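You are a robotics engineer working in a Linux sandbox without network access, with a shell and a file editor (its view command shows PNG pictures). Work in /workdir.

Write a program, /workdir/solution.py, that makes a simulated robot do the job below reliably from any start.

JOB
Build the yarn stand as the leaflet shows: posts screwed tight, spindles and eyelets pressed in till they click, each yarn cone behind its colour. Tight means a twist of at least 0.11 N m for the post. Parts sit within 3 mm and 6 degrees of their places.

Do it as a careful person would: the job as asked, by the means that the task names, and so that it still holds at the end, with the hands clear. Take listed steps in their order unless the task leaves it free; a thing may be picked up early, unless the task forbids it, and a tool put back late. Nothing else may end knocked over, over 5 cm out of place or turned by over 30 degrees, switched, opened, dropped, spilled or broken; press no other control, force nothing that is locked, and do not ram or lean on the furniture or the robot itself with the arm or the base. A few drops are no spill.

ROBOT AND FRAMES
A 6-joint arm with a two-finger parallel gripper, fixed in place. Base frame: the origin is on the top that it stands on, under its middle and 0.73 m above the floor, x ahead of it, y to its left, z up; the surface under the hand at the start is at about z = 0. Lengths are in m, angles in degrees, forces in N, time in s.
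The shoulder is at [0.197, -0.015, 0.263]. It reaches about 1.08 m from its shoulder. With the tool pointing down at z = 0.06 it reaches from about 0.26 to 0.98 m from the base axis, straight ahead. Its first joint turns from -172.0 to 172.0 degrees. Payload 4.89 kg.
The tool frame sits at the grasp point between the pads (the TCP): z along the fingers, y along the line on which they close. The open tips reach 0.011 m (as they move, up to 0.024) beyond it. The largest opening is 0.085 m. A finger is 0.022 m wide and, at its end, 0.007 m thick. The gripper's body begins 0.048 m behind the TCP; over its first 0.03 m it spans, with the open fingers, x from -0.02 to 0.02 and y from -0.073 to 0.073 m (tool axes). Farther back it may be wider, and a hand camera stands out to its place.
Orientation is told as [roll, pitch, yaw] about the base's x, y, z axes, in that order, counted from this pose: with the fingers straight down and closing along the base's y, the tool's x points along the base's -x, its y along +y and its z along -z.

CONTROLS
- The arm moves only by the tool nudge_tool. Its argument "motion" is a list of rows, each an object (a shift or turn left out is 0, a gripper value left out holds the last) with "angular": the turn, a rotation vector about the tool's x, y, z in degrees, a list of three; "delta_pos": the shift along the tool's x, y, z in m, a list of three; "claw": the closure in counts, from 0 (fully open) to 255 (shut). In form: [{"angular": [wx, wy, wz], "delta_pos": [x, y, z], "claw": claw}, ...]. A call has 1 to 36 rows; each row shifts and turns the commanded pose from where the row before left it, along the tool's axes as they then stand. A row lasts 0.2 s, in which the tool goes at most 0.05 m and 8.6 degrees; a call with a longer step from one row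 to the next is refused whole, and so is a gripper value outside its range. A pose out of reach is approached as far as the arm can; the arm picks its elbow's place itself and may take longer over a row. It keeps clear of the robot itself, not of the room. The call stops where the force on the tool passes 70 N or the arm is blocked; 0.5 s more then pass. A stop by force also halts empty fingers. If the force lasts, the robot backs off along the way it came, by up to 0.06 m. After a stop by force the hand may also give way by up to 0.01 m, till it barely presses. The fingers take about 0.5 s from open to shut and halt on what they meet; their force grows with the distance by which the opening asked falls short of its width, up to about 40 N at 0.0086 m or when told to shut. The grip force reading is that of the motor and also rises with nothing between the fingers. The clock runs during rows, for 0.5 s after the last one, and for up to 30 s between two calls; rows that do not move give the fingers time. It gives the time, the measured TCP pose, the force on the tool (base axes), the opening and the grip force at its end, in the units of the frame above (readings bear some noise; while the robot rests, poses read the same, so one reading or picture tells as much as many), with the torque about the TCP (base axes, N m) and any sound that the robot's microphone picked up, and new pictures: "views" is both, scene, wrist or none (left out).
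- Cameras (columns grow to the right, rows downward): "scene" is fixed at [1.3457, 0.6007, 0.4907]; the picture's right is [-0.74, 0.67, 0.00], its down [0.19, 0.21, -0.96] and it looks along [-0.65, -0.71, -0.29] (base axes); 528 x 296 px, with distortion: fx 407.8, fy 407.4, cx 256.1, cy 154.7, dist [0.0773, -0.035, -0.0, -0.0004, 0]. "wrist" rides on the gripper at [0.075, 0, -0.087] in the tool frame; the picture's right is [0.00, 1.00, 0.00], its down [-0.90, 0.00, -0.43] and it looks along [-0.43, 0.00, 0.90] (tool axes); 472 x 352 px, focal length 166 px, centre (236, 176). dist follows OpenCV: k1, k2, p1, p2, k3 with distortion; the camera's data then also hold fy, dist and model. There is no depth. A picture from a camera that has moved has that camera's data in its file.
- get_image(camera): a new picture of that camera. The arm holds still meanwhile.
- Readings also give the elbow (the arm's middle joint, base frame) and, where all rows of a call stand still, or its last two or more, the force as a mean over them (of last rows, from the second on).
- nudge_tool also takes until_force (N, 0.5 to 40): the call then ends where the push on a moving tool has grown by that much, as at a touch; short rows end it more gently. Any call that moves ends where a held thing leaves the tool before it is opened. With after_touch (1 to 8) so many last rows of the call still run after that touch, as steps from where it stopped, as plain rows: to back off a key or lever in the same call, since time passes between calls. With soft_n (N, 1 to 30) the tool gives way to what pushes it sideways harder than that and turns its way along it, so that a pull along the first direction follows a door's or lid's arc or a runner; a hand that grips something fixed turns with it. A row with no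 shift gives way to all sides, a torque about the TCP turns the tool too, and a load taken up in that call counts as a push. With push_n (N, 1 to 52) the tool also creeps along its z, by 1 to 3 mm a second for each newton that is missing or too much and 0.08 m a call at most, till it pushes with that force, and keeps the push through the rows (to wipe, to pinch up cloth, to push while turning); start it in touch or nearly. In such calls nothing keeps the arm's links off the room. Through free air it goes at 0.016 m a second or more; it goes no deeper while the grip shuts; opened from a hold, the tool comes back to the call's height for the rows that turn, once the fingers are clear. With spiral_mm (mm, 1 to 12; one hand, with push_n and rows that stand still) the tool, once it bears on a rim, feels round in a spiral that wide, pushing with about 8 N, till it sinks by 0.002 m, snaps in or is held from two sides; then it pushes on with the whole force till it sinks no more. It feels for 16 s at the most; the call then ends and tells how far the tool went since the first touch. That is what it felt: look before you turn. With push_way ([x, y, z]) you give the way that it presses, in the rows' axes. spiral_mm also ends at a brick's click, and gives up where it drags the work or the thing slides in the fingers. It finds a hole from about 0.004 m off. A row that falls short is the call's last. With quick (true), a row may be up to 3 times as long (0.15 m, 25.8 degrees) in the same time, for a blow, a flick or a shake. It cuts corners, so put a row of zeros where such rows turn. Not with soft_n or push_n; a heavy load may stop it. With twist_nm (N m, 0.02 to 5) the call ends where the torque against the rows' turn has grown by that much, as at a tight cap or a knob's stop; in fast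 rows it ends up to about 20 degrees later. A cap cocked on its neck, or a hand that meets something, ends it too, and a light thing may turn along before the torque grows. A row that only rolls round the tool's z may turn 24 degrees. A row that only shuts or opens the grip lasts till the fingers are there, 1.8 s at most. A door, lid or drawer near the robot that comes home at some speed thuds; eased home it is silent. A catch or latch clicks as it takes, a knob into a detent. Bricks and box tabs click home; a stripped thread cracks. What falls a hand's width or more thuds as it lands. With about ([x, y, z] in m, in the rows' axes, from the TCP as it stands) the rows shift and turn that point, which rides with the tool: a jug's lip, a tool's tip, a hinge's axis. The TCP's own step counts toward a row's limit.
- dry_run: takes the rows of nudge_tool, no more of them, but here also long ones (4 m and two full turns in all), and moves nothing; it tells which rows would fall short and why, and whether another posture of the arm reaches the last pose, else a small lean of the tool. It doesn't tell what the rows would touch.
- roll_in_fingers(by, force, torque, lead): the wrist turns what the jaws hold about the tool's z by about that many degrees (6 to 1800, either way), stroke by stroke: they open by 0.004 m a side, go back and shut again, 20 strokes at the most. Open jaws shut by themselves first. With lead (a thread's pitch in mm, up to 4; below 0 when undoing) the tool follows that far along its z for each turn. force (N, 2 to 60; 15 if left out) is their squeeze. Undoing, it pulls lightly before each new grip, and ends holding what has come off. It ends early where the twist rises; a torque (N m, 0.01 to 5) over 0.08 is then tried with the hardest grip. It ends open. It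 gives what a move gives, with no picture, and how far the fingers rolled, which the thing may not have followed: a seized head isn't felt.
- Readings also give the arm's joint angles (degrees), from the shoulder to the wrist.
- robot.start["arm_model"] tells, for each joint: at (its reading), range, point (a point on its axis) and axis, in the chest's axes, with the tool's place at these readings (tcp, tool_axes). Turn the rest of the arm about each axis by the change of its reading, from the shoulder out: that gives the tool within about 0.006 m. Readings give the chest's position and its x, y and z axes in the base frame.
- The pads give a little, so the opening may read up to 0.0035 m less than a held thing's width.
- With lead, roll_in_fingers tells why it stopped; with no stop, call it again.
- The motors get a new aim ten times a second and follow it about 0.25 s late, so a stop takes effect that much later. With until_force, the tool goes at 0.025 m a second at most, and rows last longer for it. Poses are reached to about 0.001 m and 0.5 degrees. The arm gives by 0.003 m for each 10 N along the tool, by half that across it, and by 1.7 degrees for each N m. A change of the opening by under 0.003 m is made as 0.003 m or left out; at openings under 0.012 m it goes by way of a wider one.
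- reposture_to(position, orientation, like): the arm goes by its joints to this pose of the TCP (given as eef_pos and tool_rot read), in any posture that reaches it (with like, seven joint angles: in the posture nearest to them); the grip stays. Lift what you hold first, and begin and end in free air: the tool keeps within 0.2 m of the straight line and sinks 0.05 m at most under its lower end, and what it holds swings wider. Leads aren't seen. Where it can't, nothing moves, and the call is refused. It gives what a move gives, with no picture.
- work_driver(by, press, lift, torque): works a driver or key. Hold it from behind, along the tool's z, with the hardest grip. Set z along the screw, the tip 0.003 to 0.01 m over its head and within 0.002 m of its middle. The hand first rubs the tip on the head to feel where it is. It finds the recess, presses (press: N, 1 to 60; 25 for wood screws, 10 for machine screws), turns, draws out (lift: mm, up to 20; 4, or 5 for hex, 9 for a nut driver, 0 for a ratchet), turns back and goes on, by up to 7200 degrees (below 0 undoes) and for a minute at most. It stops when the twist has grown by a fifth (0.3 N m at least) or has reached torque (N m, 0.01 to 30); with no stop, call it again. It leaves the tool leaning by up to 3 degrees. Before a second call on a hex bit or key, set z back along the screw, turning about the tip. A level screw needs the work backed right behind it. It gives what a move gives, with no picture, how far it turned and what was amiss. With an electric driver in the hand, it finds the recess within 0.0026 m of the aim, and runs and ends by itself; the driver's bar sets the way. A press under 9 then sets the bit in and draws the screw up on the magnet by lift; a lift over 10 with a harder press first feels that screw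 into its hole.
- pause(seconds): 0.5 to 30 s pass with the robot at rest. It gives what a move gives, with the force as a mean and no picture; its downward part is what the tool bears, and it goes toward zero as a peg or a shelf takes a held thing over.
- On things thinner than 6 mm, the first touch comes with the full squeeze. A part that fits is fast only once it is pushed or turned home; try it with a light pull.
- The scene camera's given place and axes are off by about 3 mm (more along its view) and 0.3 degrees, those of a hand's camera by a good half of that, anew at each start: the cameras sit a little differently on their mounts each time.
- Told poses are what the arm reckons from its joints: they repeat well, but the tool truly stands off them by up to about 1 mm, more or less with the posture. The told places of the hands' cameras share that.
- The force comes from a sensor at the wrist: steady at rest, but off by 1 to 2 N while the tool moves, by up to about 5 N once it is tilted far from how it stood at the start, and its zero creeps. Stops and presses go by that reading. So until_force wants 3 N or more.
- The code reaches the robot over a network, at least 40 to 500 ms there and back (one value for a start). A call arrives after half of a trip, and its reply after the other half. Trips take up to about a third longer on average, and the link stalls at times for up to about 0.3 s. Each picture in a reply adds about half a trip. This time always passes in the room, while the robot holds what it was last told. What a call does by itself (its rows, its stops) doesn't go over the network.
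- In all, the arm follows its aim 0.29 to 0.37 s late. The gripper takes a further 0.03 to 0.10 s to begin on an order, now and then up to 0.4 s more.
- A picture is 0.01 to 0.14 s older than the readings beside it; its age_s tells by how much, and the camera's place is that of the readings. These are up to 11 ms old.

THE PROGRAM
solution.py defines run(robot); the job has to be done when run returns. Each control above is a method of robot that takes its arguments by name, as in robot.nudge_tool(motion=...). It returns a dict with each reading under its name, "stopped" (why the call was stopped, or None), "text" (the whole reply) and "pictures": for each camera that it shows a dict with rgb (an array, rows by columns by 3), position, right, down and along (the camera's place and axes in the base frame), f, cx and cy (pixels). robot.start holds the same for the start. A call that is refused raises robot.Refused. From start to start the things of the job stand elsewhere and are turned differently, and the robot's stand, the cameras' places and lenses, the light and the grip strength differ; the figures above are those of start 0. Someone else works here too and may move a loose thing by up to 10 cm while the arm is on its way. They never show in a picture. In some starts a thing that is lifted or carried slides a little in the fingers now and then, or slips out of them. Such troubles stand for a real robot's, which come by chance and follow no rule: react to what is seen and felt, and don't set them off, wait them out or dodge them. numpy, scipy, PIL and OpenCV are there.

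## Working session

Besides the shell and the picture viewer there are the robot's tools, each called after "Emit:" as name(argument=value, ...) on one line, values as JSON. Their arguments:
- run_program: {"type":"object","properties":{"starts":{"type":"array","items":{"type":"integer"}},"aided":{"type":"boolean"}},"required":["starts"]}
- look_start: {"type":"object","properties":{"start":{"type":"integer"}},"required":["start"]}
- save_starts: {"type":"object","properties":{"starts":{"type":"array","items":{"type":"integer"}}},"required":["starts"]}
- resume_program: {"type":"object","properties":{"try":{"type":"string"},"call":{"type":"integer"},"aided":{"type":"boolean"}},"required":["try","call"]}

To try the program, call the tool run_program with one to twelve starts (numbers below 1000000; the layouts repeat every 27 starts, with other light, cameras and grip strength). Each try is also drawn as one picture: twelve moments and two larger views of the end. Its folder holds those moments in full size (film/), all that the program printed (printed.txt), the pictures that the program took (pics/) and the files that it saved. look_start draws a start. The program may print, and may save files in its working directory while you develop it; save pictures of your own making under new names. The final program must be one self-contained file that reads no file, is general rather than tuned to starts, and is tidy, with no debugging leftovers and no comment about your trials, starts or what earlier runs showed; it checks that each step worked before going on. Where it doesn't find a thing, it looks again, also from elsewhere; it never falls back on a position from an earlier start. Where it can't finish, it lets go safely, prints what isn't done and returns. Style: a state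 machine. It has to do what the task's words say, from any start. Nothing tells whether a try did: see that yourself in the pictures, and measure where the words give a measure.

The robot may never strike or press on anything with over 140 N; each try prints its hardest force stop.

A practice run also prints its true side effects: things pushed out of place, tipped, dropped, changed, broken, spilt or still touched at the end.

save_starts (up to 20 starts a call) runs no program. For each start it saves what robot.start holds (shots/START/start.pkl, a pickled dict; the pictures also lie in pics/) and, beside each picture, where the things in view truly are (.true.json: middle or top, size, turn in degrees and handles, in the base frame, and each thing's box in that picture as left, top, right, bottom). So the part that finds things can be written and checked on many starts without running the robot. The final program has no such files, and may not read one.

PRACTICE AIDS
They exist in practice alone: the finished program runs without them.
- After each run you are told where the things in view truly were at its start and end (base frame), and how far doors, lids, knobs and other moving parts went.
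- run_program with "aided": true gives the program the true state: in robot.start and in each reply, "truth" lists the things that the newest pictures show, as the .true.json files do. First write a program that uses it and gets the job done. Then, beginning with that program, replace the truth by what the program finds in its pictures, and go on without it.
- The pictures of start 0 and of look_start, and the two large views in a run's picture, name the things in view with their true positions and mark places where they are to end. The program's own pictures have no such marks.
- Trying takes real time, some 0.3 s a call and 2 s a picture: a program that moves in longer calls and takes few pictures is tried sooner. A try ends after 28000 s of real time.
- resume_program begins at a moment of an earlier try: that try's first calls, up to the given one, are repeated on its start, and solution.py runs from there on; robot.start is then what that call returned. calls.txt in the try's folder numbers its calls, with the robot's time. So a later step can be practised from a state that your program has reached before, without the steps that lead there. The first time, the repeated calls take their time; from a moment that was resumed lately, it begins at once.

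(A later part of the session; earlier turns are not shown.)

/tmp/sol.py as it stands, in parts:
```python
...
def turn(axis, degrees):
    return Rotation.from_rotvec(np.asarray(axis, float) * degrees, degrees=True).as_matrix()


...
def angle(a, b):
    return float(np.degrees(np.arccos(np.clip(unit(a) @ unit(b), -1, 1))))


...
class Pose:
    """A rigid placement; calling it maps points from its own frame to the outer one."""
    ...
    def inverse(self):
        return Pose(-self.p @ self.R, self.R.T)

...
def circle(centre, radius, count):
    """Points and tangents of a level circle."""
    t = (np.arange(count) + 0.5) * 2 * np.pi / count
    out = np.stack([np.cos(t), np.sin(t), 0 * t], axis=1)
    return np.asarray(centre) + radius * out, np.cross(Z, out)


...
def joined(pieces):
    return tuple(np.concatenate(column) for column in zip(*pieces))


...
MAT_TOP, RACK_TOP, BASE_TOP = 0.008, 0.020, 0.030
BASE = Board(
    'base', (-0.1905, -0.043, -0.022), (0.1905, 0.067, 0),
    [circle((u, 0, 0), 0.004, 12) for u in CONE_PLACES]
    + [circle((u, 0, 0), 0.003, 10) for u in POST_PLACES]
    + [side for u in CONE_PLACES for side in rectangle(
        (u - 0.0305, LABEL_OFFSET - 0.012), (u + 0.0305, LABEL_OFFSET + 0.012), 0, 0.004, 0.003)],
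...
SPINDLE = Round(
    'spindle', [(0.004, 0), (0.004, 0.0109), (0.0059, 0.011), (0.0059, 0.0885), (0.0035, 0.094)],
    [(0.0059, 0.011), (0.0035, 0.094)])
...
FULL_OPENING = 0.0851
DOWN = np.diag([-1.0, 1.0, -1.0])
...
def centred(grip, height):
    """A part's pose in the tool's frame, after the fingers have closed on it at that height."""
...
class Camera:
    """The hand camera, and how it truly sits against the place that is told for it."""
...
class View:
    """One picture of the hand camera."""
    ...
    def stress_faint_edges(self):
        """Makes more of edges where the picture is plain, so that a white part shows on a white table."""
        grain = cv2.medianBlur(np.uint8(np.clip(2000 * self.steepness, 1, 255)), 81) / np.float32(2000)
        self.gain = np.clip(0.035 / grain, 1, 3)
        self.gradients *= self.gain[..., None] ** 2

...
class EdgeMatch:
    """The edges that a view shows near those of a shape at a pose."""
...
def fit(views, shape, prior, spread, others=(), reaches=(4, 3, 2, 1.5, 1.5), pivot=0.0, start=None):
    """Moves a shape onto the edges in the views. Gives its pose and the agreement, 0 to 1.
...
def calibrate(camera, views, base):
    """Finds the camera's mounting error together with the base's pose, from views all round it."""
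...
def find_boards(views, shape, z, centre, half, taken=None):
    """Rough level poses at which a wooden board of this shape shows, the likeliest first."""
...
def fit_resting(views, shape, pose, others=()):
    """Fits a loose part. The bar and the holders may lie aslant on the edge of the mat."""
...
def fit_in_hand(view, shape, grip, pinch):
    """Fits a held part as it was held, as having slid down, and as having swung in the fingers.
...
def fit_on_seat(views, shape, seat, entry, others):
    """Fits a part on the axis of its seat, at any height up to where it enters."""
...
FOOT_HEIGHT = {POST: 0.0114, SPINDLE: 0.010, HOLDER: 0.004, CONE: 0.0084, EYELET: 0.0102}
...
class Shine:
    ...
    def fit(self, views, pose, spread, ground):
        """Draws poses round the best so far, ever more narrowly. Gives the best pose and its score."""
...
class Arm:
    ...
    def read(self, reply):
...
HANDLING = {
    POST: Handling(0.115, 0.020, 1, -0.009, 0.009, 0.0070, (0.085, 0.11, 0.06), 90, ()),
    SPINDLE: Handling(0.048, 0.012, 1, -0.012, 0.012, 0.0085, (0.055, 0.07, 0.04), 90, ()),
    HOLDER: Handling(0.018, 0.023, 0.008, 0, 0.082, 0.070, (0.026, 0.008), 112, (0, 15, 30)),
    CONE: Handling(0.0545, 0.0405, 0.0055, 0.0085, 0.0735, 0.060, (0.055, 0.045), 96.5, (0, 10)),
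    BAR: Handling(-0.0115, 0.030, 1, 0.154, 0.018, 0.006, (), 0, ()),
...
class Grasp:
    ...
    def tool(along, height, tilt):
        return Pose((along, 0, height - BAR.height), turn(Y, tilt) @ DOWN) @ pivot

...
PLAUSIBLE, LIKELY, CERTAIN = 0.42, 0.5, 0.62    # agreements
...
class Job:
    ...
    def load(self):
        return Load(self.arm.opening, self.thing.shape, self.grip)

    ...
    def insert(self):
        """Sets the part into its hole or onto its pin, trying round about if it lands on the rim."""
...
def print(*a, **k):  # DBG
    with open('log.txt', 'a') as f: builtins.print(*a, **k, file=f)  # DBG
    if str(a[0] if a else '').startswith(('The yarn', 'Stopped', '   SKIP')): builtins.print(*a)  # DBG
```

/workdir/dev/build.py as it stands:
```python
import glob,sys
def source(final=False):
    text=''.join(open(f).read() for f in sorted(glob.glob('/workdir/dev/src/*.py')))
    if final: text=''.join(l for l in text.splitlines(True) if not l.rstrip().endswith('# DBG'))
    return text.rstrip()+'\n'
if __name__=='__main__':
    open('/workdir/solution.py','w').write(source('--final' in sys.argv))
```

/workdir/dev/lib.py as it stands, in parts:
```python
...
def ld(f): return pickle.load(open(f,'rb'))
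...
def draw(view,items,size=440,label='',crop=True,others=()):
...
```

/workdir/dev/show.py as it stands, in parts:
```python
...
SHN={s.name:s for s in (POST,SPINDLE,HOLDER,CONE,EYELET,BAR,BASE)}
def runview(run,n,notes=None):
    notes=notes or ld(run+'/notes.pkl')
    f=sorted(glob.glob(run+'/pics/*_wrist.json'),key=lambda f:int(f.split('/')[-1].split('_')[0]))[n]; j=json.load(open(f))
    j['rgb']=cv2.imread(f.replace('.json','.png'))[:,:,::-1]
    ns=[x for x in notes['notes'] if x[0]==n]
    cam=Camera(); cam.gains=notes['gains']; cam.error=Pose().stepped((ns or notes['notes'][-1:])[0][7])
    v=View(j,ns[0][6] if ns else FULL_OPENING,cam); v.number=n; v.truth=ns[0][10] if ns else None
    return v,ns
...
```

View /workdir/runs/038_start131/film.png

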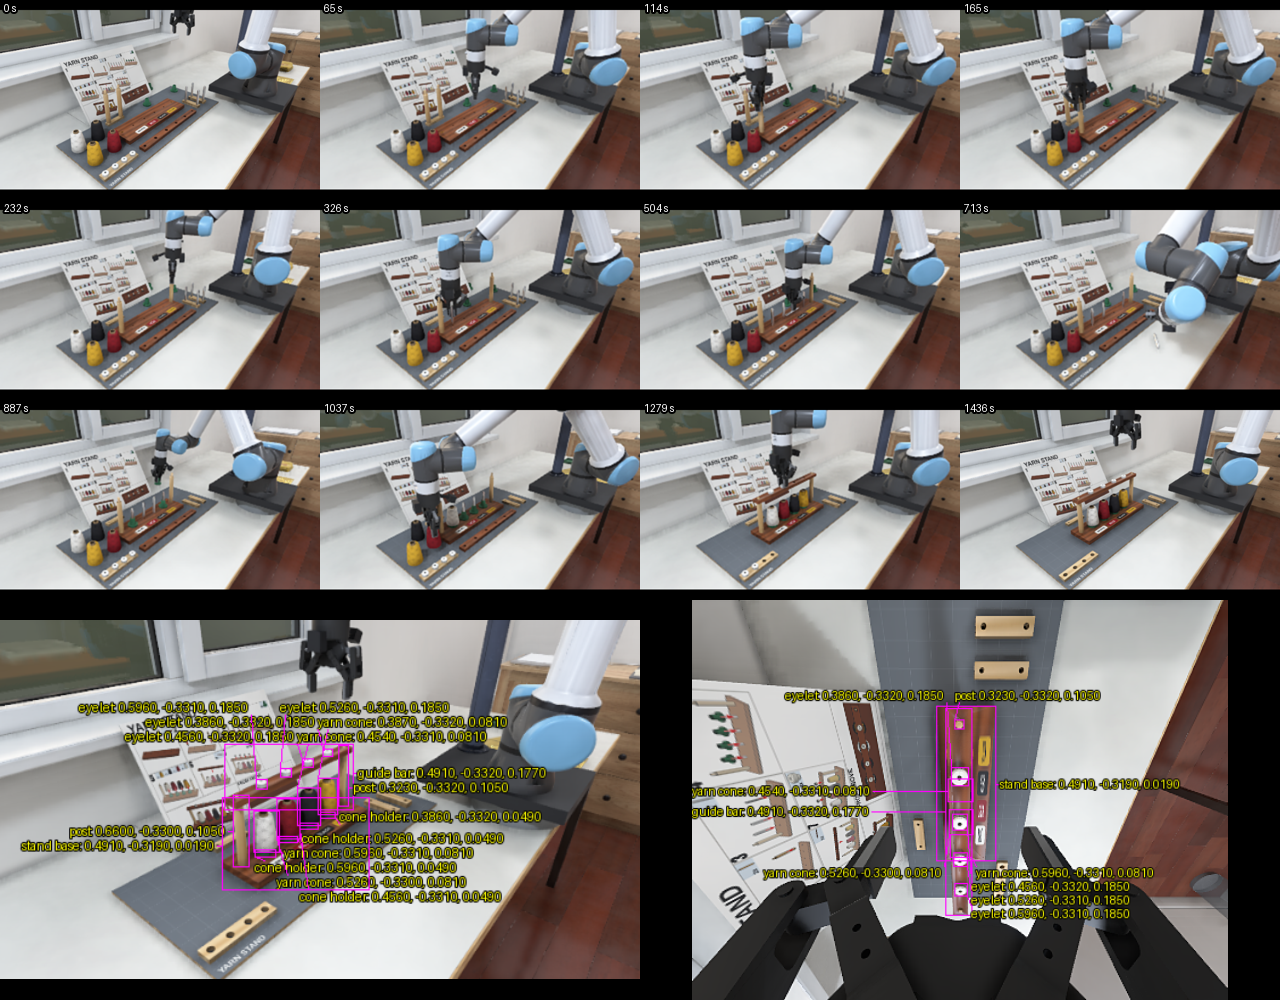

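```bash
cd /workdir && python - <<'E'
import cv2,numpy as np
def crop(n):
    im=cv2.imread(f'runs/038_start131/pics/{n}_wrist.png')[70:290,126:346]
    im=cv2.resize(im,(420,420),interpolation=cv2.INTER_CUBIC); cv2.putText(im,str(n),(5,20),0,0.7,(0,255,255),2); return im
ns=[263,266,274,276,278,297,313,329,332]
ims=[crop(n) for n in ns]
cv2.imwrite('/tmp/s131.png',np.vstack([np.hstack(ims[i:i+3]) for i in (0,3,6)]))
ns=[410,413,420,422,429,433,436,446,451]
ims=[crop(n) for n in ns]
cv2.imwrite('/tmp/s131b.png',np.vstack([np.hstack(ims[i:i+3]) for i in (0,3,6)]))
E
head -c 600 runs/038_start131/calls.txt; ls runs/038_start131 runs/038_start131/film
```

```text
1 0.3 s dry_run
2 4.7 s nudge_tool
3 5.1 s get_image
4 7.0 s dry_run
5 10.7 s nudge_tool
6 11.0 s get_image
7 11.6 s dry_run
8 14.0 s nudge_tool
9 14.4 s get_image
10 15.1 s dry_run
11 17.5 s nudge_tool
12 17.9 s get_image
13 18.5 s dry_run
14 21.1 s nudge_tool
15 21.5 s get_image
16 22.2 s dry_run
17 24.4 s nudge_tool
18 24.8 s get_image
19 55.3 s dry_run
20 59.1 s nudge_tool
21 59.5 s get_image
22 60.1 s dry_run
23 64.6 s nudge_tool
24 65.0 s get_image
25 65.6 s dry_run
26 70.1 s nudge_tool
27 70.5 s get_image
28 71.5 s dry_run
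29 72.0 s dry_run
30 75.4 s nudge_tool
31 75.8 s get_image
32 77runs/038_start131:
calls.txt
film
film.png
pics
printed.txt
solution.py

runs/038_start131/film:
00_0s.png
01_65s.png
02_114s.png
03_165s.png
04_232s.png
05_326s.png
06_504s.png
07_713s.png
08_887s.png
09_1037s.png
10_1279s.png
11_1436s.png
```

View /tmp/s131.png

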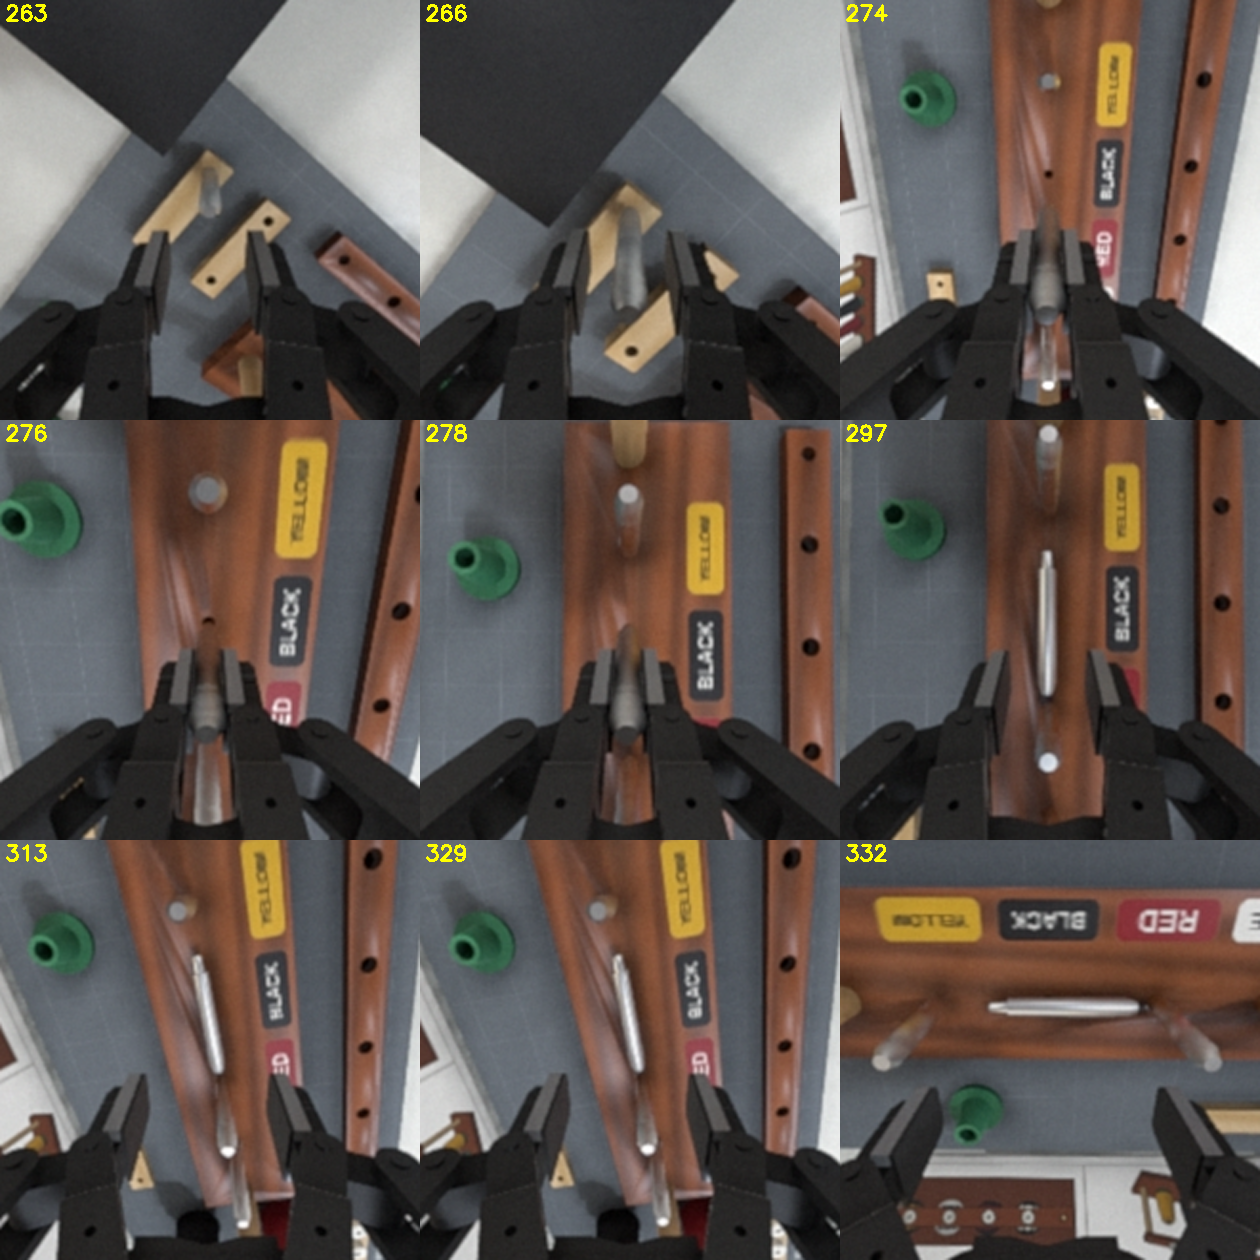

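View /tmp/s131b.png

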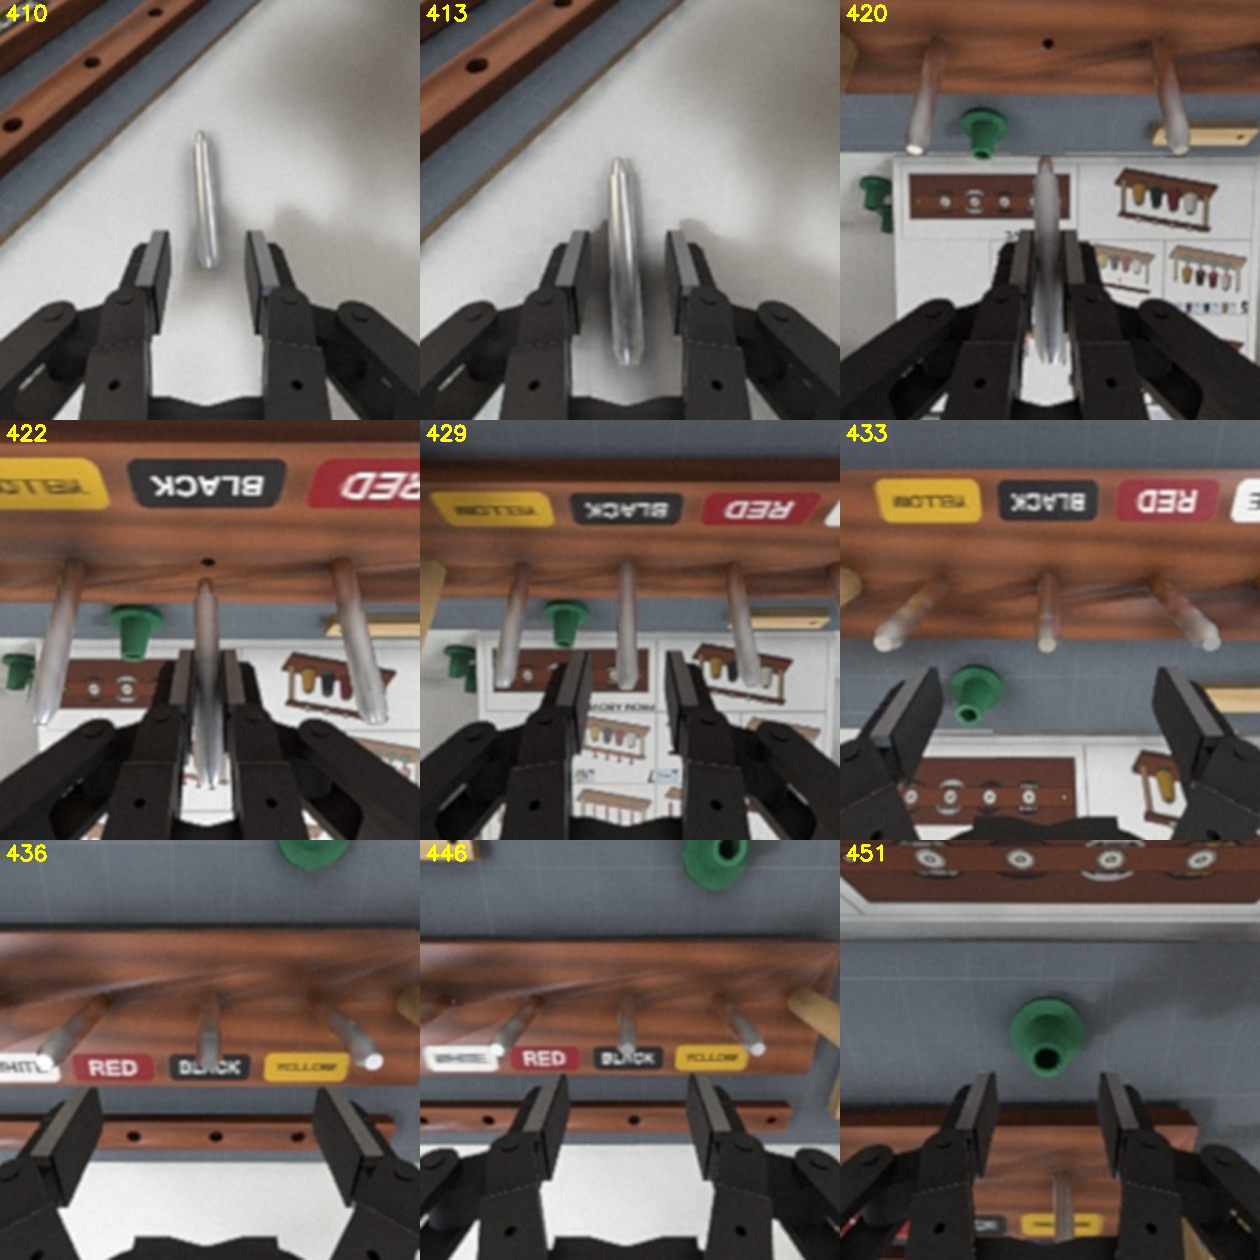

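```bash
cd /workdir && cat > dev/t_131.py <<'E'
import sys,json
sys.path.insert(0,'/workdir/dev')
from lib import *
import lib
from PIL import Image
run='038_start131'
cam=Camera()
def view(n,op=FULL_OPENING):
    d=json.load(open(f'runs/{run}/pics/{n:03d}_wrist.json')); d['rgb']=np.array(Image.open(f'runs/{run}/pics/{n:03d}_wrist.png').convert('RGB'))
    v=View(d,op,cam); v.n=n; return v
nums=sorted(int(f.split('/')[-1][:3]) for f in glob.glob(f'runs/{run}/pics/*_wrist.png'))
sv=[view(n) for n in nums[1:10]]
found=[fit([sv[0]],BASE,p,(0.01,0.01,0,0,0,3)) for p in find_boards(sv[:1],BASE,BASE_TOP,sv[0].tool.p,0.7)]
base,q=max(found,key=lambda f:f[1])
base,q=calibrate(cam,sv[:6],base); base,q=calibrate(cam,sv,base)
print('base',base.p,q)
lib.VERBOSE=True
if __name__=='__main__':
    ims=[]
    v=view(266,0.032); v.stress_faint_edges()
    how=HANDLING[SPINDLE]
    p0=Pose(v.tool.p*[1,1,0]+FOOT_HEIGHT[SPINDLE]*Z, v.tool.R@DOWN)
    p,q=fit_resting([v],SPINDLE,p0,[])
    print('tool',v.tool.p,'part',p.p,p.axis,q)
    pinch=how.tips+0.008
    grip=first=centred(v.tool.inverse()@p,pinch)
    print('grip',grip.p,grip.axis)
    for n in (274,276,278):
        v=view(n,0.0115)
        b,qb=fit([v],BASE,base,(0.003,0.003,0,0,0,1))
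        g,q,moved=fit_in_hand(v,SPINDLE,first,pinch)
        seat=b@Pose((-0.035,0,how.seat))
        print(n,'tool',v.tool.p,v.tool.axis,'grip',g.p,g.axis,q,moved,'foot-seat',((v.tool@g).p-seat.p)*1000,'nominal',((v.tool@grip).p-seat.p)*1000,qb)
        ims+=[draw(v,[(SPINDLE,v.tool@grip)],label=f'{n} nominal'),draw(v,[(SPINDLE,v.tool@g)],label=f'{n} fit')]
        if q>PLAUSIBLE and moved: first=g
    cv2.imwrite('/tmp/f131.png',np.vstack([np.hstack(ims[0::2]),np.hstack(ims[1::2])]))
    for n in (297,313,329,332):
        v=view(n,0.032 if n==297 else 0.05 if n<330 else FULL_OPENING)
        b,qb=fit([v],BASE,base,(0.003,0.003,0,0,0,1))
        seat=b@Pose((-0.035,0,how.seat))
        p,q=fit_on_seat([v],SPINDLE,seat,how.entry,[])
        print(n,v.tool.p,(p.p-seat.p)*1000,q)
E
python dev/t_131.py
```

```text
base [ 0.4907 -0.329   0.0297] 0.8062756175515524
tool [ 0.1871 -0.2258  0.0818] part [ 0.1874 -0.2255  0.01  ] [ 0.0826 -0.0947  0.9921] 0.4407207069509201
grip [-0.009   0.      0.0712] [ 0.  0. -1.]
   in hand 0.20 0.31 0.42 0.1
274 tool [ 0.4589 -0.3309  0.1896] [-0.122   0.0009 -0.9925] grip [-0.0341 -0.      0.0619] [ 0.4485  0.0001 -0.8938] 0.41502278112837665 True foot-seat [ 28.3864  -0.0935 106.3338] nominal [  2.3083  -0.2176 100.1749] 0.6377687334402936
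   in hand 0.22 0.34 0.38 0.05
276 tool [ 0.4586 -0.3311  0.1142] [-0.1221  0.0011 -0.9925] grip [-0.009   0.      0.0802] [ 0.0008  0.0005 -1.    ] 0.3357421072865797 True foot-seat [ 1.3703 -0.2511 15.8263] nominal [ 2.4808 -0.2958 24.7694] 0.6324256776956533
   in hand 0.18 0.26 0.36 0.1
278 tool [ 0.4671 -0.3308  0.1185] [-0.4582 -0.0023 -0.8889] grip [-0.0052  0.0001  0.0771] [-0.0665 -0.0004 -0.9978] 0.3634650674489146 True foot-seat [-20.244   -0.3848  29.8967] nominal [-14.1839  -0.4662  33.4263] 0.5485885076000343
297 [ 0.497  -0.3312  0.129 ] [-0.2823 -1.3057  0.2474] 0.5282865145007617
313 [ 0.4565 -0.3306  0.1678] [ 0.206  -0.5199  2.1507] 0.45248131219513454
329 [ 0.457  -0.3306  0.1696] [ 0.2176 -0.9997  2.5426] 0.4488196245191433
332 [ 0.4567 -0.3424  0.1364] [-0.0946 -0.0762  0.9266] 0.06649853609555438
```

View /tmp/f131.png

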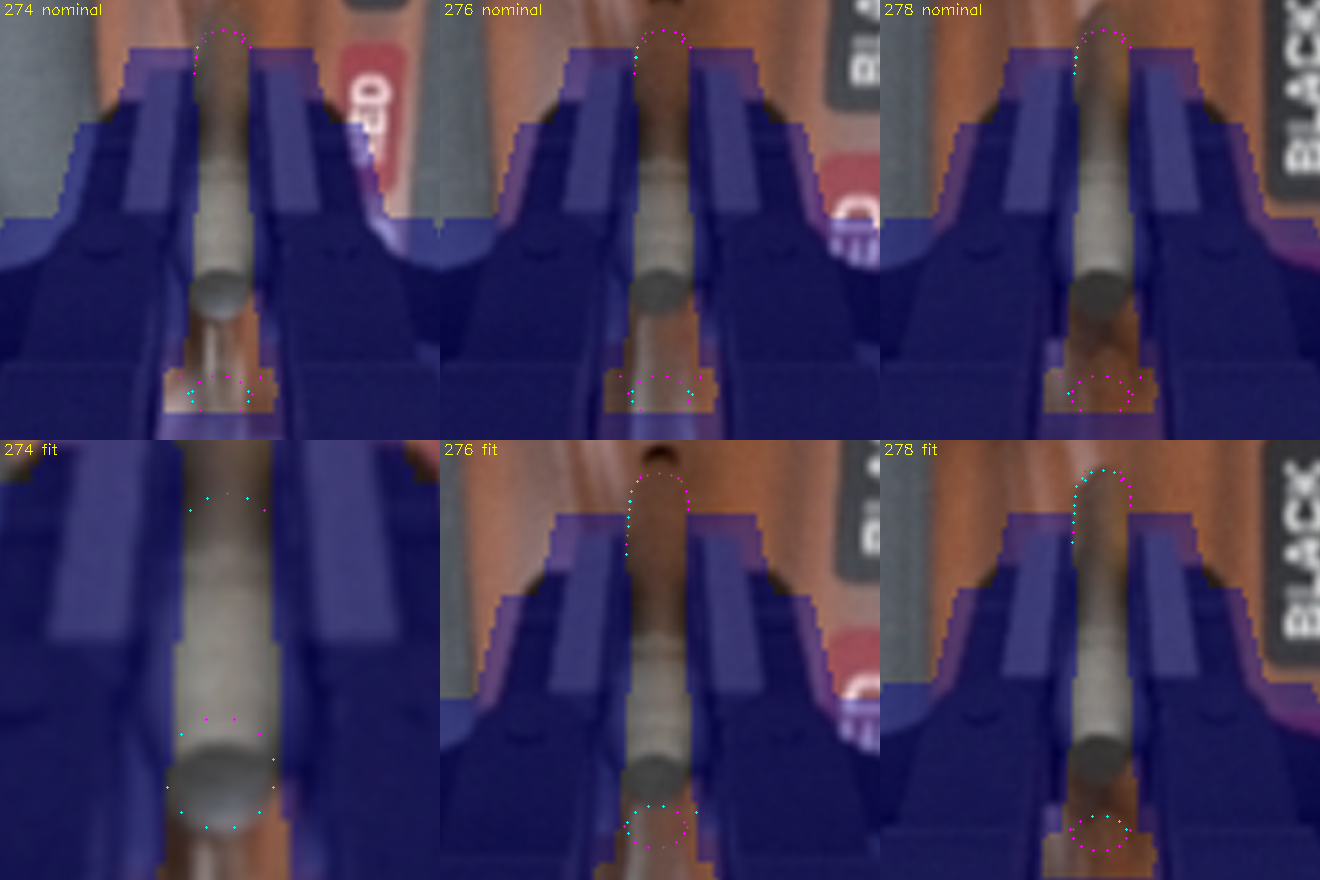

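```bash
cd /workdir && sed -i 's|    print(.tool.,v.tool.p,.part.,p.p,p.axis,q)|    print("tool",v.tool.p,v.tool.axis,"part",p.p,p.axis,q); p=Pose((0.1855,-0.2225,0.010),swing(p.axis,Z)@p.R); v3=view(263,0.032); p,q=fit([v3,v],SPINDLE,p,(0.003,0.003,0,1,1,0)); print(p.p,p.axis,q); ex=[draw(v3,[(SPINDLE,p)]),draw(v,[(SPINDLE,p)])]|; s|np.hstack(ims\[0::2\]),np.hstack(ims\[1::2\])|np.hstack(ex[:1]+ims[0::2]),np.hstack(ex[1:]+ims[1::2])|' dev/t_131.py && python dev/t_131.py; sed -n 100,138p dev/src/d_search.py
```

```text
base [ 0.4907 -0.329   0.0297] 0.8062756175515524
tool [ 0.1871 -0.2258  0.0818] [-0.0826  0.0947 -0.9921] part [ 0.1874 -0.2255  0.01  ] [ 0.0826 -0.0947  0.9921] 0.4407207069509201
[ 0.1857 -0.2232  0.01  ] [-0.0031  0.0047  1.    ] 0.7263325553856608
grip [-0.0061  0.      0.0716] [ 0.1312  0.     -0.9914]
   in hand 0.54 0.57 0.55 0
274 tool [ 0.4589 -0.3309  0.1896] [-0.122   0.0009 -0.9925] grip [-0.006   0.0001  0.0716] [ 0.1306 -0.0003 -0.9915] 0.5423606238128857 False foot-seat [ -0.7304  -0.1792 100.0594] nominal [ -0.6031  -0.233  100.1275] 0.6377687334402936
   in hand 0.44 0.47 0.52 0
276 tool [ 0.4586 -0.3311  0.1142] [-0.1221  0.0011 -0.9925] grip [-0.0061 -0.      0.0717] [ 0.1321 -0.0005 -0.9912] 0.4368496322065777 False foot-seat [-0.4323 -0.3235 24.6299] nominal [-0.4306 -0.3109 24.7223] 0.6324256776956533
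   in hand 0.47 0.48 0.49 0
278 tool [ 0.4671 -0.3308  0.1185] [-0.4582 -0.0023 -0.8889] grip [-0.0061  0.      0.0716] [ 0.1314 -0.0007 -0.9913] 0.4733631065046537 False foot-seat [-16.9916  -0.4329  34.3365] nominal [-16.9315  -0.4783  34.3902] 0.5485885076000343
297 [ 0.497  -0.3312  0.129 ] [-0.2823 -1.3057  0.2474] 0.5282865145007617
313 [ 0.4565 -0.3306  0.1678] [ 0.206  -0.5199  2.1507] 0.45248131219513454
329 [ 0.457  -0.3306  0.1696] [ 0.2176 -0.9997  2.5426] 0.4488196245191433
332 [ 0.4567 -0.3424  0.1364] [-0.0946 -0.0762  0.9266] 0.06649853609555438
def find_standing(views, shape, centre, half, others):
    """Poses at which parts of this shape stand, each with its agreement, the likeliest first."""
    cell = 0.002 if shape.radius < 0.015 else 0.003
    grid = level_grid(centre, half, cell) + FOOT_HEIGHT[shape] * Z
    feet = grid.reshape(-1, 3)
    hint, score = colour_hint(views, shape, feet), np.zeros(len(feet))
    likely = best_of(hint)
    score[likely] = np.sqrt(hint[likely]) * outline_score(views, shape, feet[likely])
    peaks = summits(score.reshape(grid.shape[:2]), 0.12, int(max(0.006, 0.6 * shape.radius) / cell), 20)
    poses = [fit_resting(views, shape, Pose(grid[i]), others)[0] for i in peaks]
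    return distinct(shape, [(pose, proof(views, shape, pose, others)) for pose in poses])


def distinct(shape, found):
    """The poses, each with its agreement, that are not crowded out by a likelier one."""
    kept = []
    for pose, quality in sorted(found, key=lambda f: -f[1]):
        if all(shape.distance(other.local(pose(shape.middle))) > 0.7 * shape.radius for other, _ in kept):
            kept.append((pose, quality))
    return kept


def fit_resting(views, shape, pose, others=()):
    """Fits a loose part. The bar and the holders may lie aslant on the edge of the mat."""
    if shape not in ASLANT:
        return fit(views, shape, pose, (0.003, 0.003, 0.0003, 0, 0, 0), others, (4, 3, 2, 1.5))
    spread, pivot, starts = ASLANT[shape]
    best = fit(views, shape, pose, spread, others, pivot=pivot)
    for start in starts:
        if 0.25 < best[1] < 0.75:
            best = max(best, fit(views, shape, pose, spread, others, pivot=pivot, start=start),
                       key=lambda f: f[1])
    if angle(best[0].axis, Z) < 10:
        level = Pose(best[0].p, swing(best[0].axis, Z) @ best[0].R)
        level = fit(views, shape, level, spread[:3] + (0, 0, spread[5]), others, (2, 1.5, 1.5))
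        if level[1] > best[1] - 0.04:
            return level
    return best
```

View /tmp/f131.png

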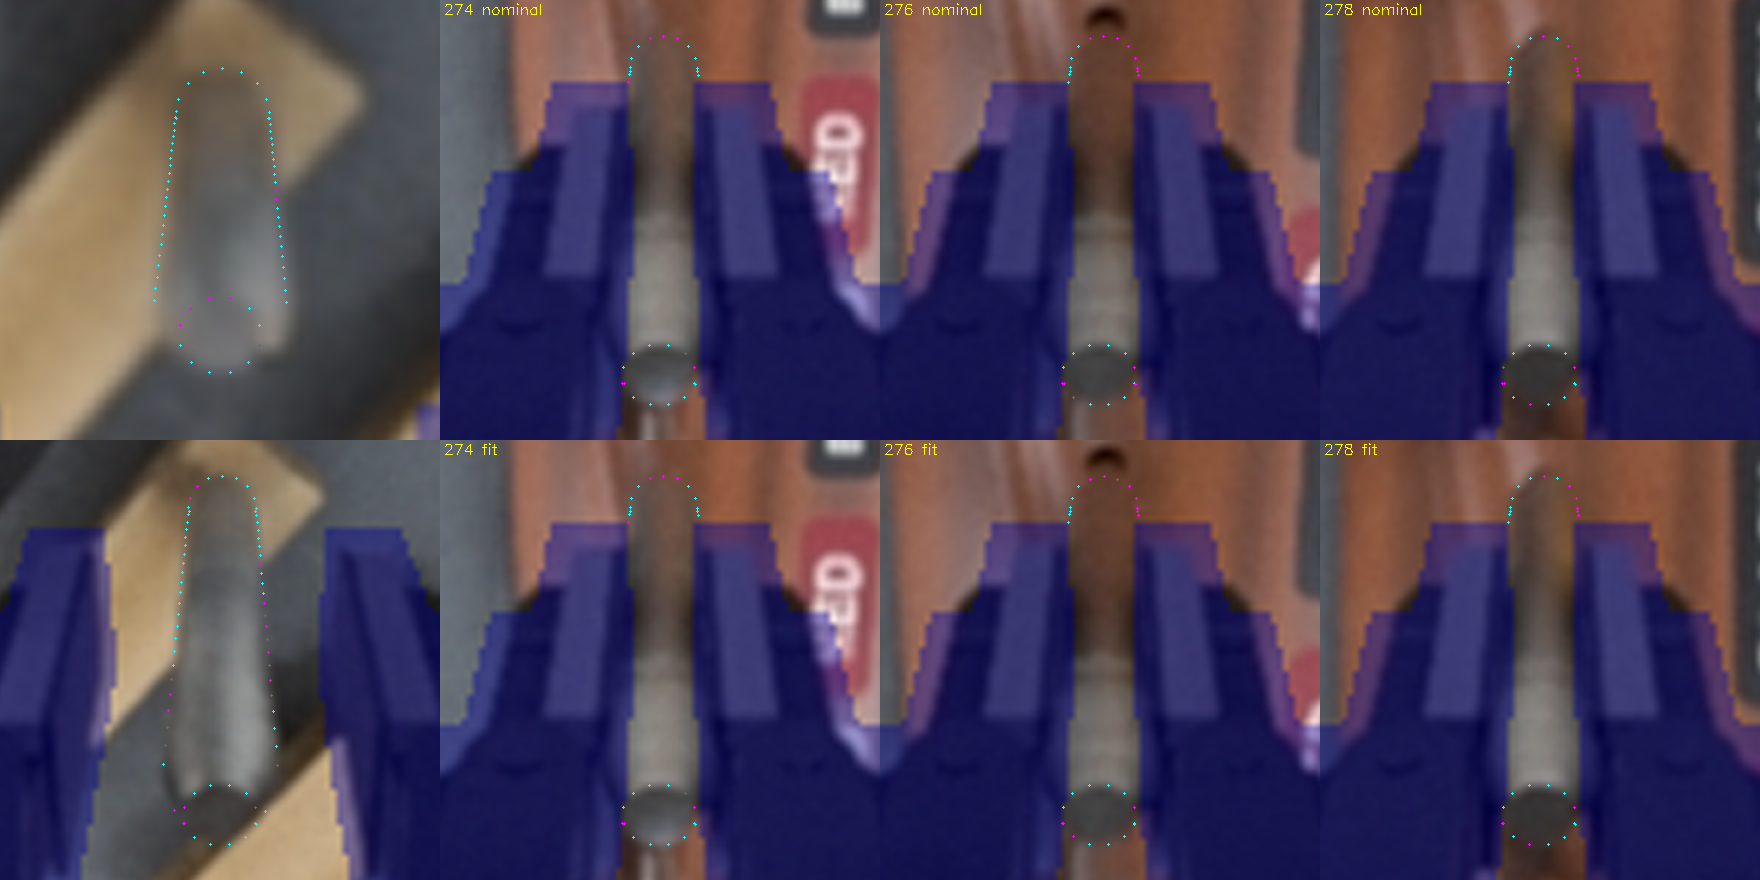

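```bash
cd /workdir && cat > dev/t_handstats.py <<'E'
import glob,re,collections,numpy as np
rows=[];allq=collections.defaultdict(list)
for f in sorted(glob.glob('runs/0[23]*/log.txt')):
    L=open(f).read().splitlines(); state=''
    for i,l in enumerate(L):
        m=re.match(r'\s*[\d.]+ ([A-Z_]+)',l)
        if m: state=m.group(1)
        m=re.match(r'\s+in hand ([\d.]+) ([\d.]+) ([\d.]+) ([\d.]+)',l)
        if m and i+1<len(L):
            a,b,c,d=map(float,m.groups())
            n=re.match(r'\s+#(\d+) hand (.*) q ([\d.]+) \[(.*?)\]',L[i+1])
            if not n: continue
            v=np.array(n.group(4).split(),float)
            allq[n.group(2)].append((a,b,c,d))
            if d>0: rows.append((n.group(2),f.split('/')[1],int(n.group(1)),state,a,b,c,d,v))
for k,v in allq.items():
    v=np.array(v); z=v[v[:,3]==0]
    print(k,len(v),'slid',(v[:,3]==0.05).sum(),'swung',(v[:,3]==0.1).sum(),'nominal q pct',np.percentile(z[:,0],[0,1,5,50]),'swing margin pct',np.percentile(z[:,2]-z[:,0],[90,99,100]).round(2))
for r in sorted(rows,key=lambda r:(r[0],r[7],r[1],r[2])):
    if r[7]==0.1 or r[0] in('spindle','post'): print(*r[:8],r[8][[0,2,4]].round(1))
E
python dev/t_handstats.py
```

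```text
post 192 slid 3 swung 0 nominal q pct [0.65 0.66 0.71 0.8 ] swing margin pct [0.   0.01 0.03]
guide bar 109 slid 5 swung 0 nominal q pct [0.65   0.6503 0.703  0.78  ] swing margin pct [-0.01  0.04  0.06]
eyelet 1111 slid 18 swung 3 nominal q pct [0.04 0.56 0.6  0.7 ] swing margin pct [0.03 0.05 0.1 ]
spindle 343 slid 11 swung 6 nominal q pct [0.35 0.44 0.51 0.67] swing margin pct [0.04 0.07 0.1 ]
cone holder 335 slid 4 swung 0 nominal q pct [0.54  0.603 0.64  0.73 ] swing margin pct [0.02 0.04 0.09]
yarn cone 344 slid 4 swung 2 nominal q pct [0.47   0.5337 0.6185 0.75  ] swing margin pct [0.02 0.05 0.06]
eyelet 021_start3 390 INSERT 0.6 0.6 0.73 0.1 [-1.6  1.2  5.4]
eyelet 021_start5 848 SET_DOWN 0.33 0.36 0.47 0.1 [ 1.2  0.  -4.7]
eyelet 030_start31 188 INSERT 0.05 0.14 0.23 0.1 [-13.6   3.4  38.1]
post 021_start0 12 CARRY 0.66 0.83 0.82 0.05 [ 0.  -3.7 -0. ]
post 021_start4 17 CARRY 0.68 0.83 0.84 0.05 [ 1.1 -1.7 -0.5]
post 033_start64 18 INSERT 0.77 0.82 0.0 0.05 [ 1.2  1.2 -0.5]
spindle 021_start5 28 INSERT 0.56 0.61 0.61 0.05 [ 0.1 -6.2 -0. ]
spindle 021_start5 29 INSERT 0.44 0.59 0.56 0.05 [ 0.1  6.5 -0.1]
spindle 021_start5 34 CARRY 0.47 0.53 0.52 0.05 [-0.2  0.9  0.1]
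spindle 030_start31 37 CARRY 0.39 0.58 0.57 0.05 [ 0.  -5.4 -0. ]
spindle 030_start44 41 CARRY 0.5 0.57 0.62 0.05 [-0.  -1.4  0.1]
spindle 030_start53 22 CARRY 0.61 0.66 0.65 0.05 [-0.1 -0.8  0. ]
spindle 033_start61 27 CARRY 0.44 0.51 0.53 0.05 [-0.  -0.6  0. ]
spindle 033_start64 28 INSERT 0.5 0.56 0.52 0.05 [-0.  -6.2  0. ]
spindle 033_start64 29 INSERT 0.43 0.53 0.57 0.05 [0. 6. 0.]
spindle 033_start64 39 CARRY 0.57 0.63 0.66 0.05 [-0.2  1.5  0.1]
spindle 035_start96 34 INSERT 0.61 0.67 0.68 0.05 [ 0.1  0.8 -0.1]
spindle 030_start31 38 INSERT 0.54 0.55 0.67 0.1 [-2.2 -1.3  2.2]
spindle 030_start44 42 INSERT 0.4 0.4 0.54 0.1 [-3.5 -3.3  3.6]
spindle 030_start44 58 SET_DOWN 0.31 0.32 0.41 0.1 [ 10.    4.7 -14.6]
spindle 033_start67 42 INSERT 0.44 0.43 0.56 0.1 [-4.8 -3.   4.8]
spindle 033_start67 43 INSERT 0.39 0.38 0.51 0.1 [ 22.8   4.2 -24. ]
spindle 033_start67 44 INSERT 0.31 0.32 0.58 0.1 [-16.9  10.2  17.8]
yarn cone 021_start24 121 SET_DOWN 0.42 0.47 0.55 0.1 [ 3.2 -1.4 -3.8]
yarn cone 021_start5 146 SET_DOWN 0.7 0.7 0.83 0.1 [ 3.2 -0.1 -4. ]
```

```bash
cd /workdir && cat dev/show.py; ls -d runs/0[23]* | tr '\n' ' '; df -h . | tail -1
```

```text
# usage: show.py run number[:label] ...   draws noted fits
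from lib import *
import json
SHN={s.name:s for s in (POST,SPINDLE,HOLDER,CONE,EYELET,BAR,BASE)}
def runview(run,n,notes=None):
    notes=notes or ld(run+'/notes.pkl')
    f=sorted(glob.glob(run+'/pics/*_wrist.json'),key=lambda f:int(f.split('/')[-1].split('_')[0]))[n]; j=json.load(open(f))
    j['rgb']=cv2.imread(f.replace('.json','.png'))[:,:,::-1]
    ns=[x for x in notes['notes'] if x[0]==n]
    cam=Camera(); cam.gains=notes['gains']; cam.error=Pose().stepped((ns or notes['notes'][-1:])[0][7])
    v=View(j,ns[0][6] if ns else FULL_OPENING,cam); v.number=n; v.truth=ns[0][10] if ns else None
    return v,ns
if __name__=='__main__':
    ims=[]
    for a in sys.argv[1:]:
        if a.startswith('runs'): run=a; continue
        n,_,lab=a.partition(':'); v,ns=runview(run,int(n))
        items=[(SHN[x[2]],Pose(x[3],x[4])) for x in ns if x[1].startswith(lab.replace('full','')) ]
        ims.append(draw(v,items,size=400,label=f'{run[5:]} {a}',crop=lab!='full' and bool(items)))
    cv2.imwrite('dev/v.png',tile(ims,4))
runs/020_start4 runs/021_start0 runs/021_start1 runs/021_start13 runs/021_start16 runs/021_start17 runs/021_start22 runs/021_start23 runs/021_start24 runs/021_start3 runs/021_start4 runs/021_start5 runs/021_start9 runs/022_start13 runs/023_start13 runs/024_start13 runs/025_start1 runs/025_start13 runs/025_start3 runs/025_start9 runs/026_start13 runs/027_start13 runs/028_start13 runs/029_start13 runs/030_start30 runs/030_start31 runs/030_start32 runs/030_start35 runs/030_start36 runs/030_start39 runs/030_start40 runs/030_start44 runs/030_start45 runs/030_start46 runs/030_start51 runs/030_start53 runs/031_start31 runs/032_start31 runs/033_start55 runs/033_start56 runs/033_start57 runs/033_start58 runs/033_start60 runs/033_start61 runs/033_start62 runs/033_start64 runs/033_start67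 runs/033_start71 runs/033_start79 runs/033_start85 runs/034_start85 runs/035_start101 runs/035_start102 runs/035_start103 runs/035_start104 runs/035_start81 runs/035_start86 runs/035_start88 runs/035_start89 runs/035_start92 runs/035_start95 runs/035_start96 runs/035_start97 runs/036_start108 runs/036_start109 runs/036_start110 runs/036_start111 runs/036_start112 runs/036_start113 runs/036_start114 runs/036_start115 runs/036_start116 runs/036_start117 runs/036_start118 runs/036_start119 runs/037_start0 runs/037_start113 runs/037_start5 runs/038_start120 runs/038_start121 runs/038_start122 runs/038_start123 runs/038_start124 runs/038_start125 runs/038_start126 runs/038_start127 runs/038_start128 runs/038_start129 runs/038_start130 runs/038_start131 /dev/vda        252G  7.6G   74G  10% /
```

```bash
cd /workdir && cat > dev/t_handset.py <<'E'
import sys; sys.path.insert(0,'/workdir/dev')
from show import *
data=[]
for run in sorted(glob.glob('runs/03[035]_*'))+glob.glob('runs/021_*'):
    try: notes=ld(run+'/notes.pkl')
    except Exception: continue
    last=-9;k=0
    for x in notes['notes']:
        if x[1]!='hand': continue
        if x[0]!=last+1: k+=1; first=None
        last=x[0]
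        v,_=runview(run,x[0],notes)
        prior=v.tool.inverse()@Pose(x[8],x[9]); got=v.tool.inverse()@Pose(x[3],x[4])
        if first is None: first=prior
        data.append(dict(run=run,n=x[0],k=k,shape=x[2],first=(first.p,first.R),prior=(prior.p,prior.R),got=(got.p,got.R),q=x[5]))
pickle.dump(data,open('dev/handset.pkl','wb')); print(len(data))
ims=[]
for run,ns in (('030_start31',(37,38)),('030_start44',(41,42)),('033_start67',(41,42,43,44)),('021_start5',(27,28,29)),('033_start64',(27,28,29,39))):
    for n in ns:
        d=next((d for d in data if d['run'].endswith(run) and d['n']==n),None)
        if not d: continue
        v,_=runview(d['run'],n)
        ims.append(draw(v,[(SPINDLE,v.tool@Pose(*d['first']))],size=300,label=f'{run} {n}'))
cv2.imwrite('dev/v.png',tile(ims,5))
E
time python dev/t_handset.py
```

```text
2418
real	1m12.495s
user	1m5.547s
sys	0m1.656s
```

View /workdir/dev/v.png

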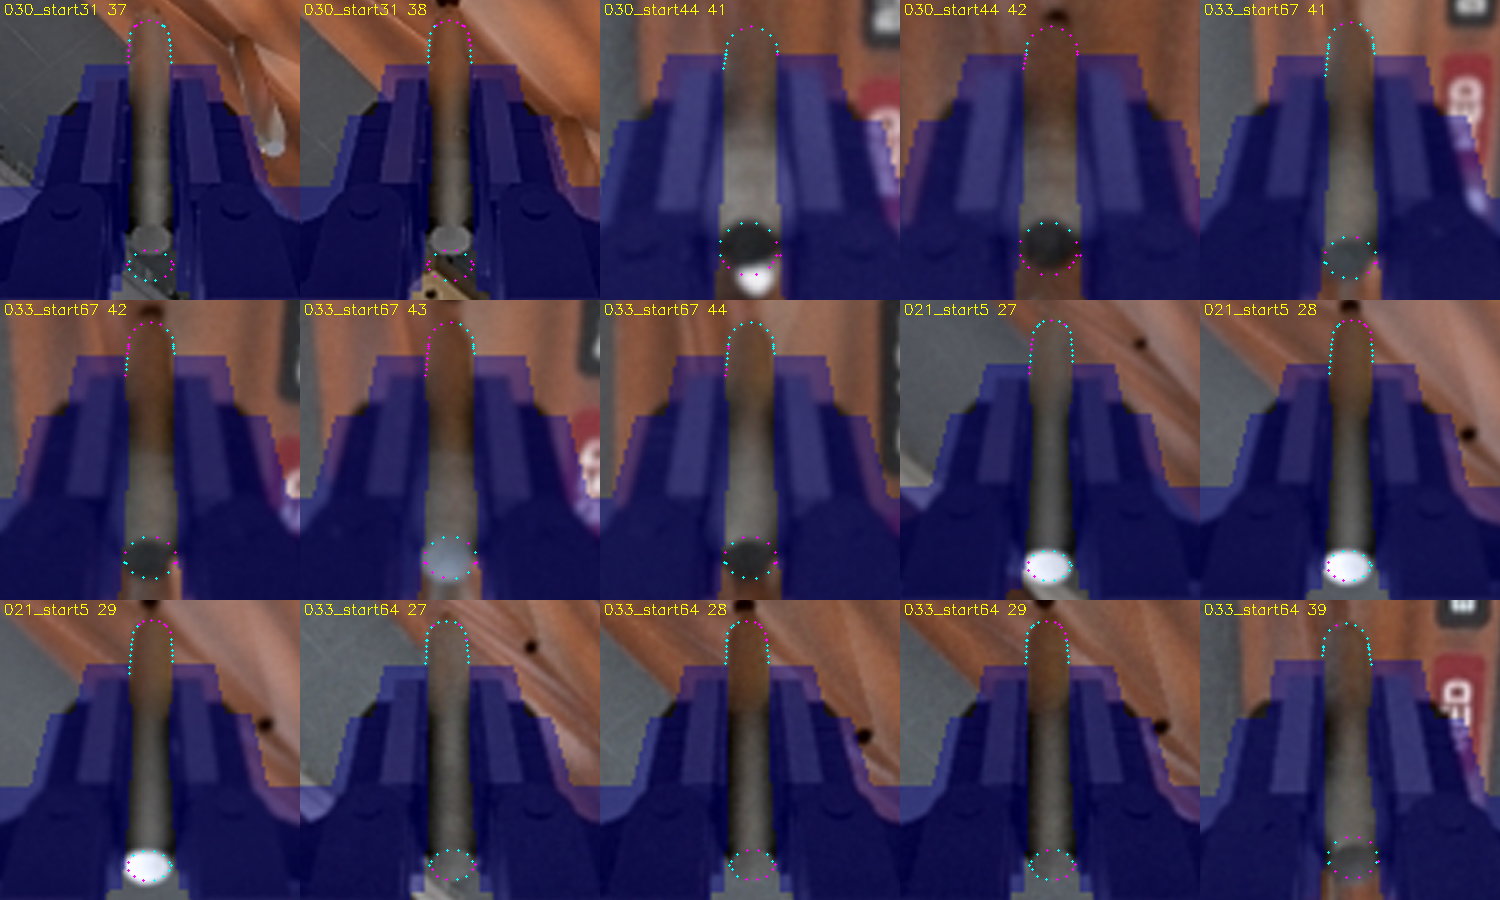

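```bash
cd /workdir && cat > dev/t_handbench.py <<'E'
import sys,copy; sys.path.insert(0,'/workdir/dev')
from show import *
from multiprocessing import Pool
data=ld('dev/handset.pkl')
name=sys.argv[1]; shape0=SHN[name]
data=[d for d in data if d['shape']==name]
# sequences without a real move
seq={}
for d in data: seq.setdefault((d['run'],d['k']),[]).append(d)
def upright(d): return angle(Pose(*d['first']).axis,-Z)<37
REAL={('runs/030_start31',37)}
good=[d for s in seq.values() if (s[0]['run'],s[0]['n']) not in REAL and upright(s[0]) for d in s[:2]]
pinch=HANDLING[shape0].tips+0.008
def dense(n):
    s=copy.copy(shape0); s.rims=joined([circle((0,0,0.011),0.0059,15),circle((0,0,0.094),0.0036,n)]); return s
SHAPES={12:shape0,24:dense(24),36:dense(36)}
def allfits(view,shape,grip):
    prior=view.tool@grip
    out=[('still',)+fit([view],shape,prior,(0.0004,0.0003,0.0004,0.15,0.4,0),(),(3,2,1.5,1.5),pinch)]
    for z in (0,-0.004,-0.008,0.004):
        out.append(('slid',)+fit([view],shape,prior,(0.0004,0.0003,0.005,0.15,0.4,0),(),(5,3,2,1.5,1.5),pinch,(0,0,z,0,0,0)))
    for p in (0,5,-5,12,-12,24,-24):
        out.append(('both',)+fit([view],shape,prior,(0.0004,0.0003,0.005,0.15,12,0),(),(5,3,2,1.5,1.5),pinch,(0,0,-0.001,0,p,0)))
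        out.append(('swung',)+fit([view],shape,prior,(0.0004,0.0003,0.0004,0.15,12,0),(),(5,3,2,1.5,1.5),pinch,(0,0,0,0,p,0)))
    res=[]
    for kind,pose,q in out:
        m=EdgeMatch(view,shape,pose,(),1.5); g=view.tool.inverse()@pose
        res.append((kind,g.p,g.R,q,len(m.points)))
    return res
def work(i):
    d=good[i]; v,_=runview(d['run'],d['n']); first=Pose(*d['first']); rng=np.random.default_rng(i)
    hinge=first@Pose(pinch*Z)
    cases={'none':first,'slide':first@Pose(rng.uniform(0.002,0.007)*Z),
           'swing':hinge@Pose(R=turn(Y,rng.choice([-1,1])*rng.uniform(2,15)))@Pose(-pinch*Z)}
    return d,{(c,n):allfits(v,s,g) for c,g in cases.items() for n,s in SHAPES.items()}
if __name__=='__main__':
    with Pool(2) as p: res=p.map(work,range(len(good)),4)
    pickle.dump(res,open(f'dev/handbench_{name}.pkl','wb')); print(len(res))
E
time OMP_NUM_THREADS=1 OPENBLAS_NUM_THREADS=1 python dev/t_handbench.py spindle
```

```text
326
real	4m32.923s
user	8m51.984s
sys	0m2.434s
```

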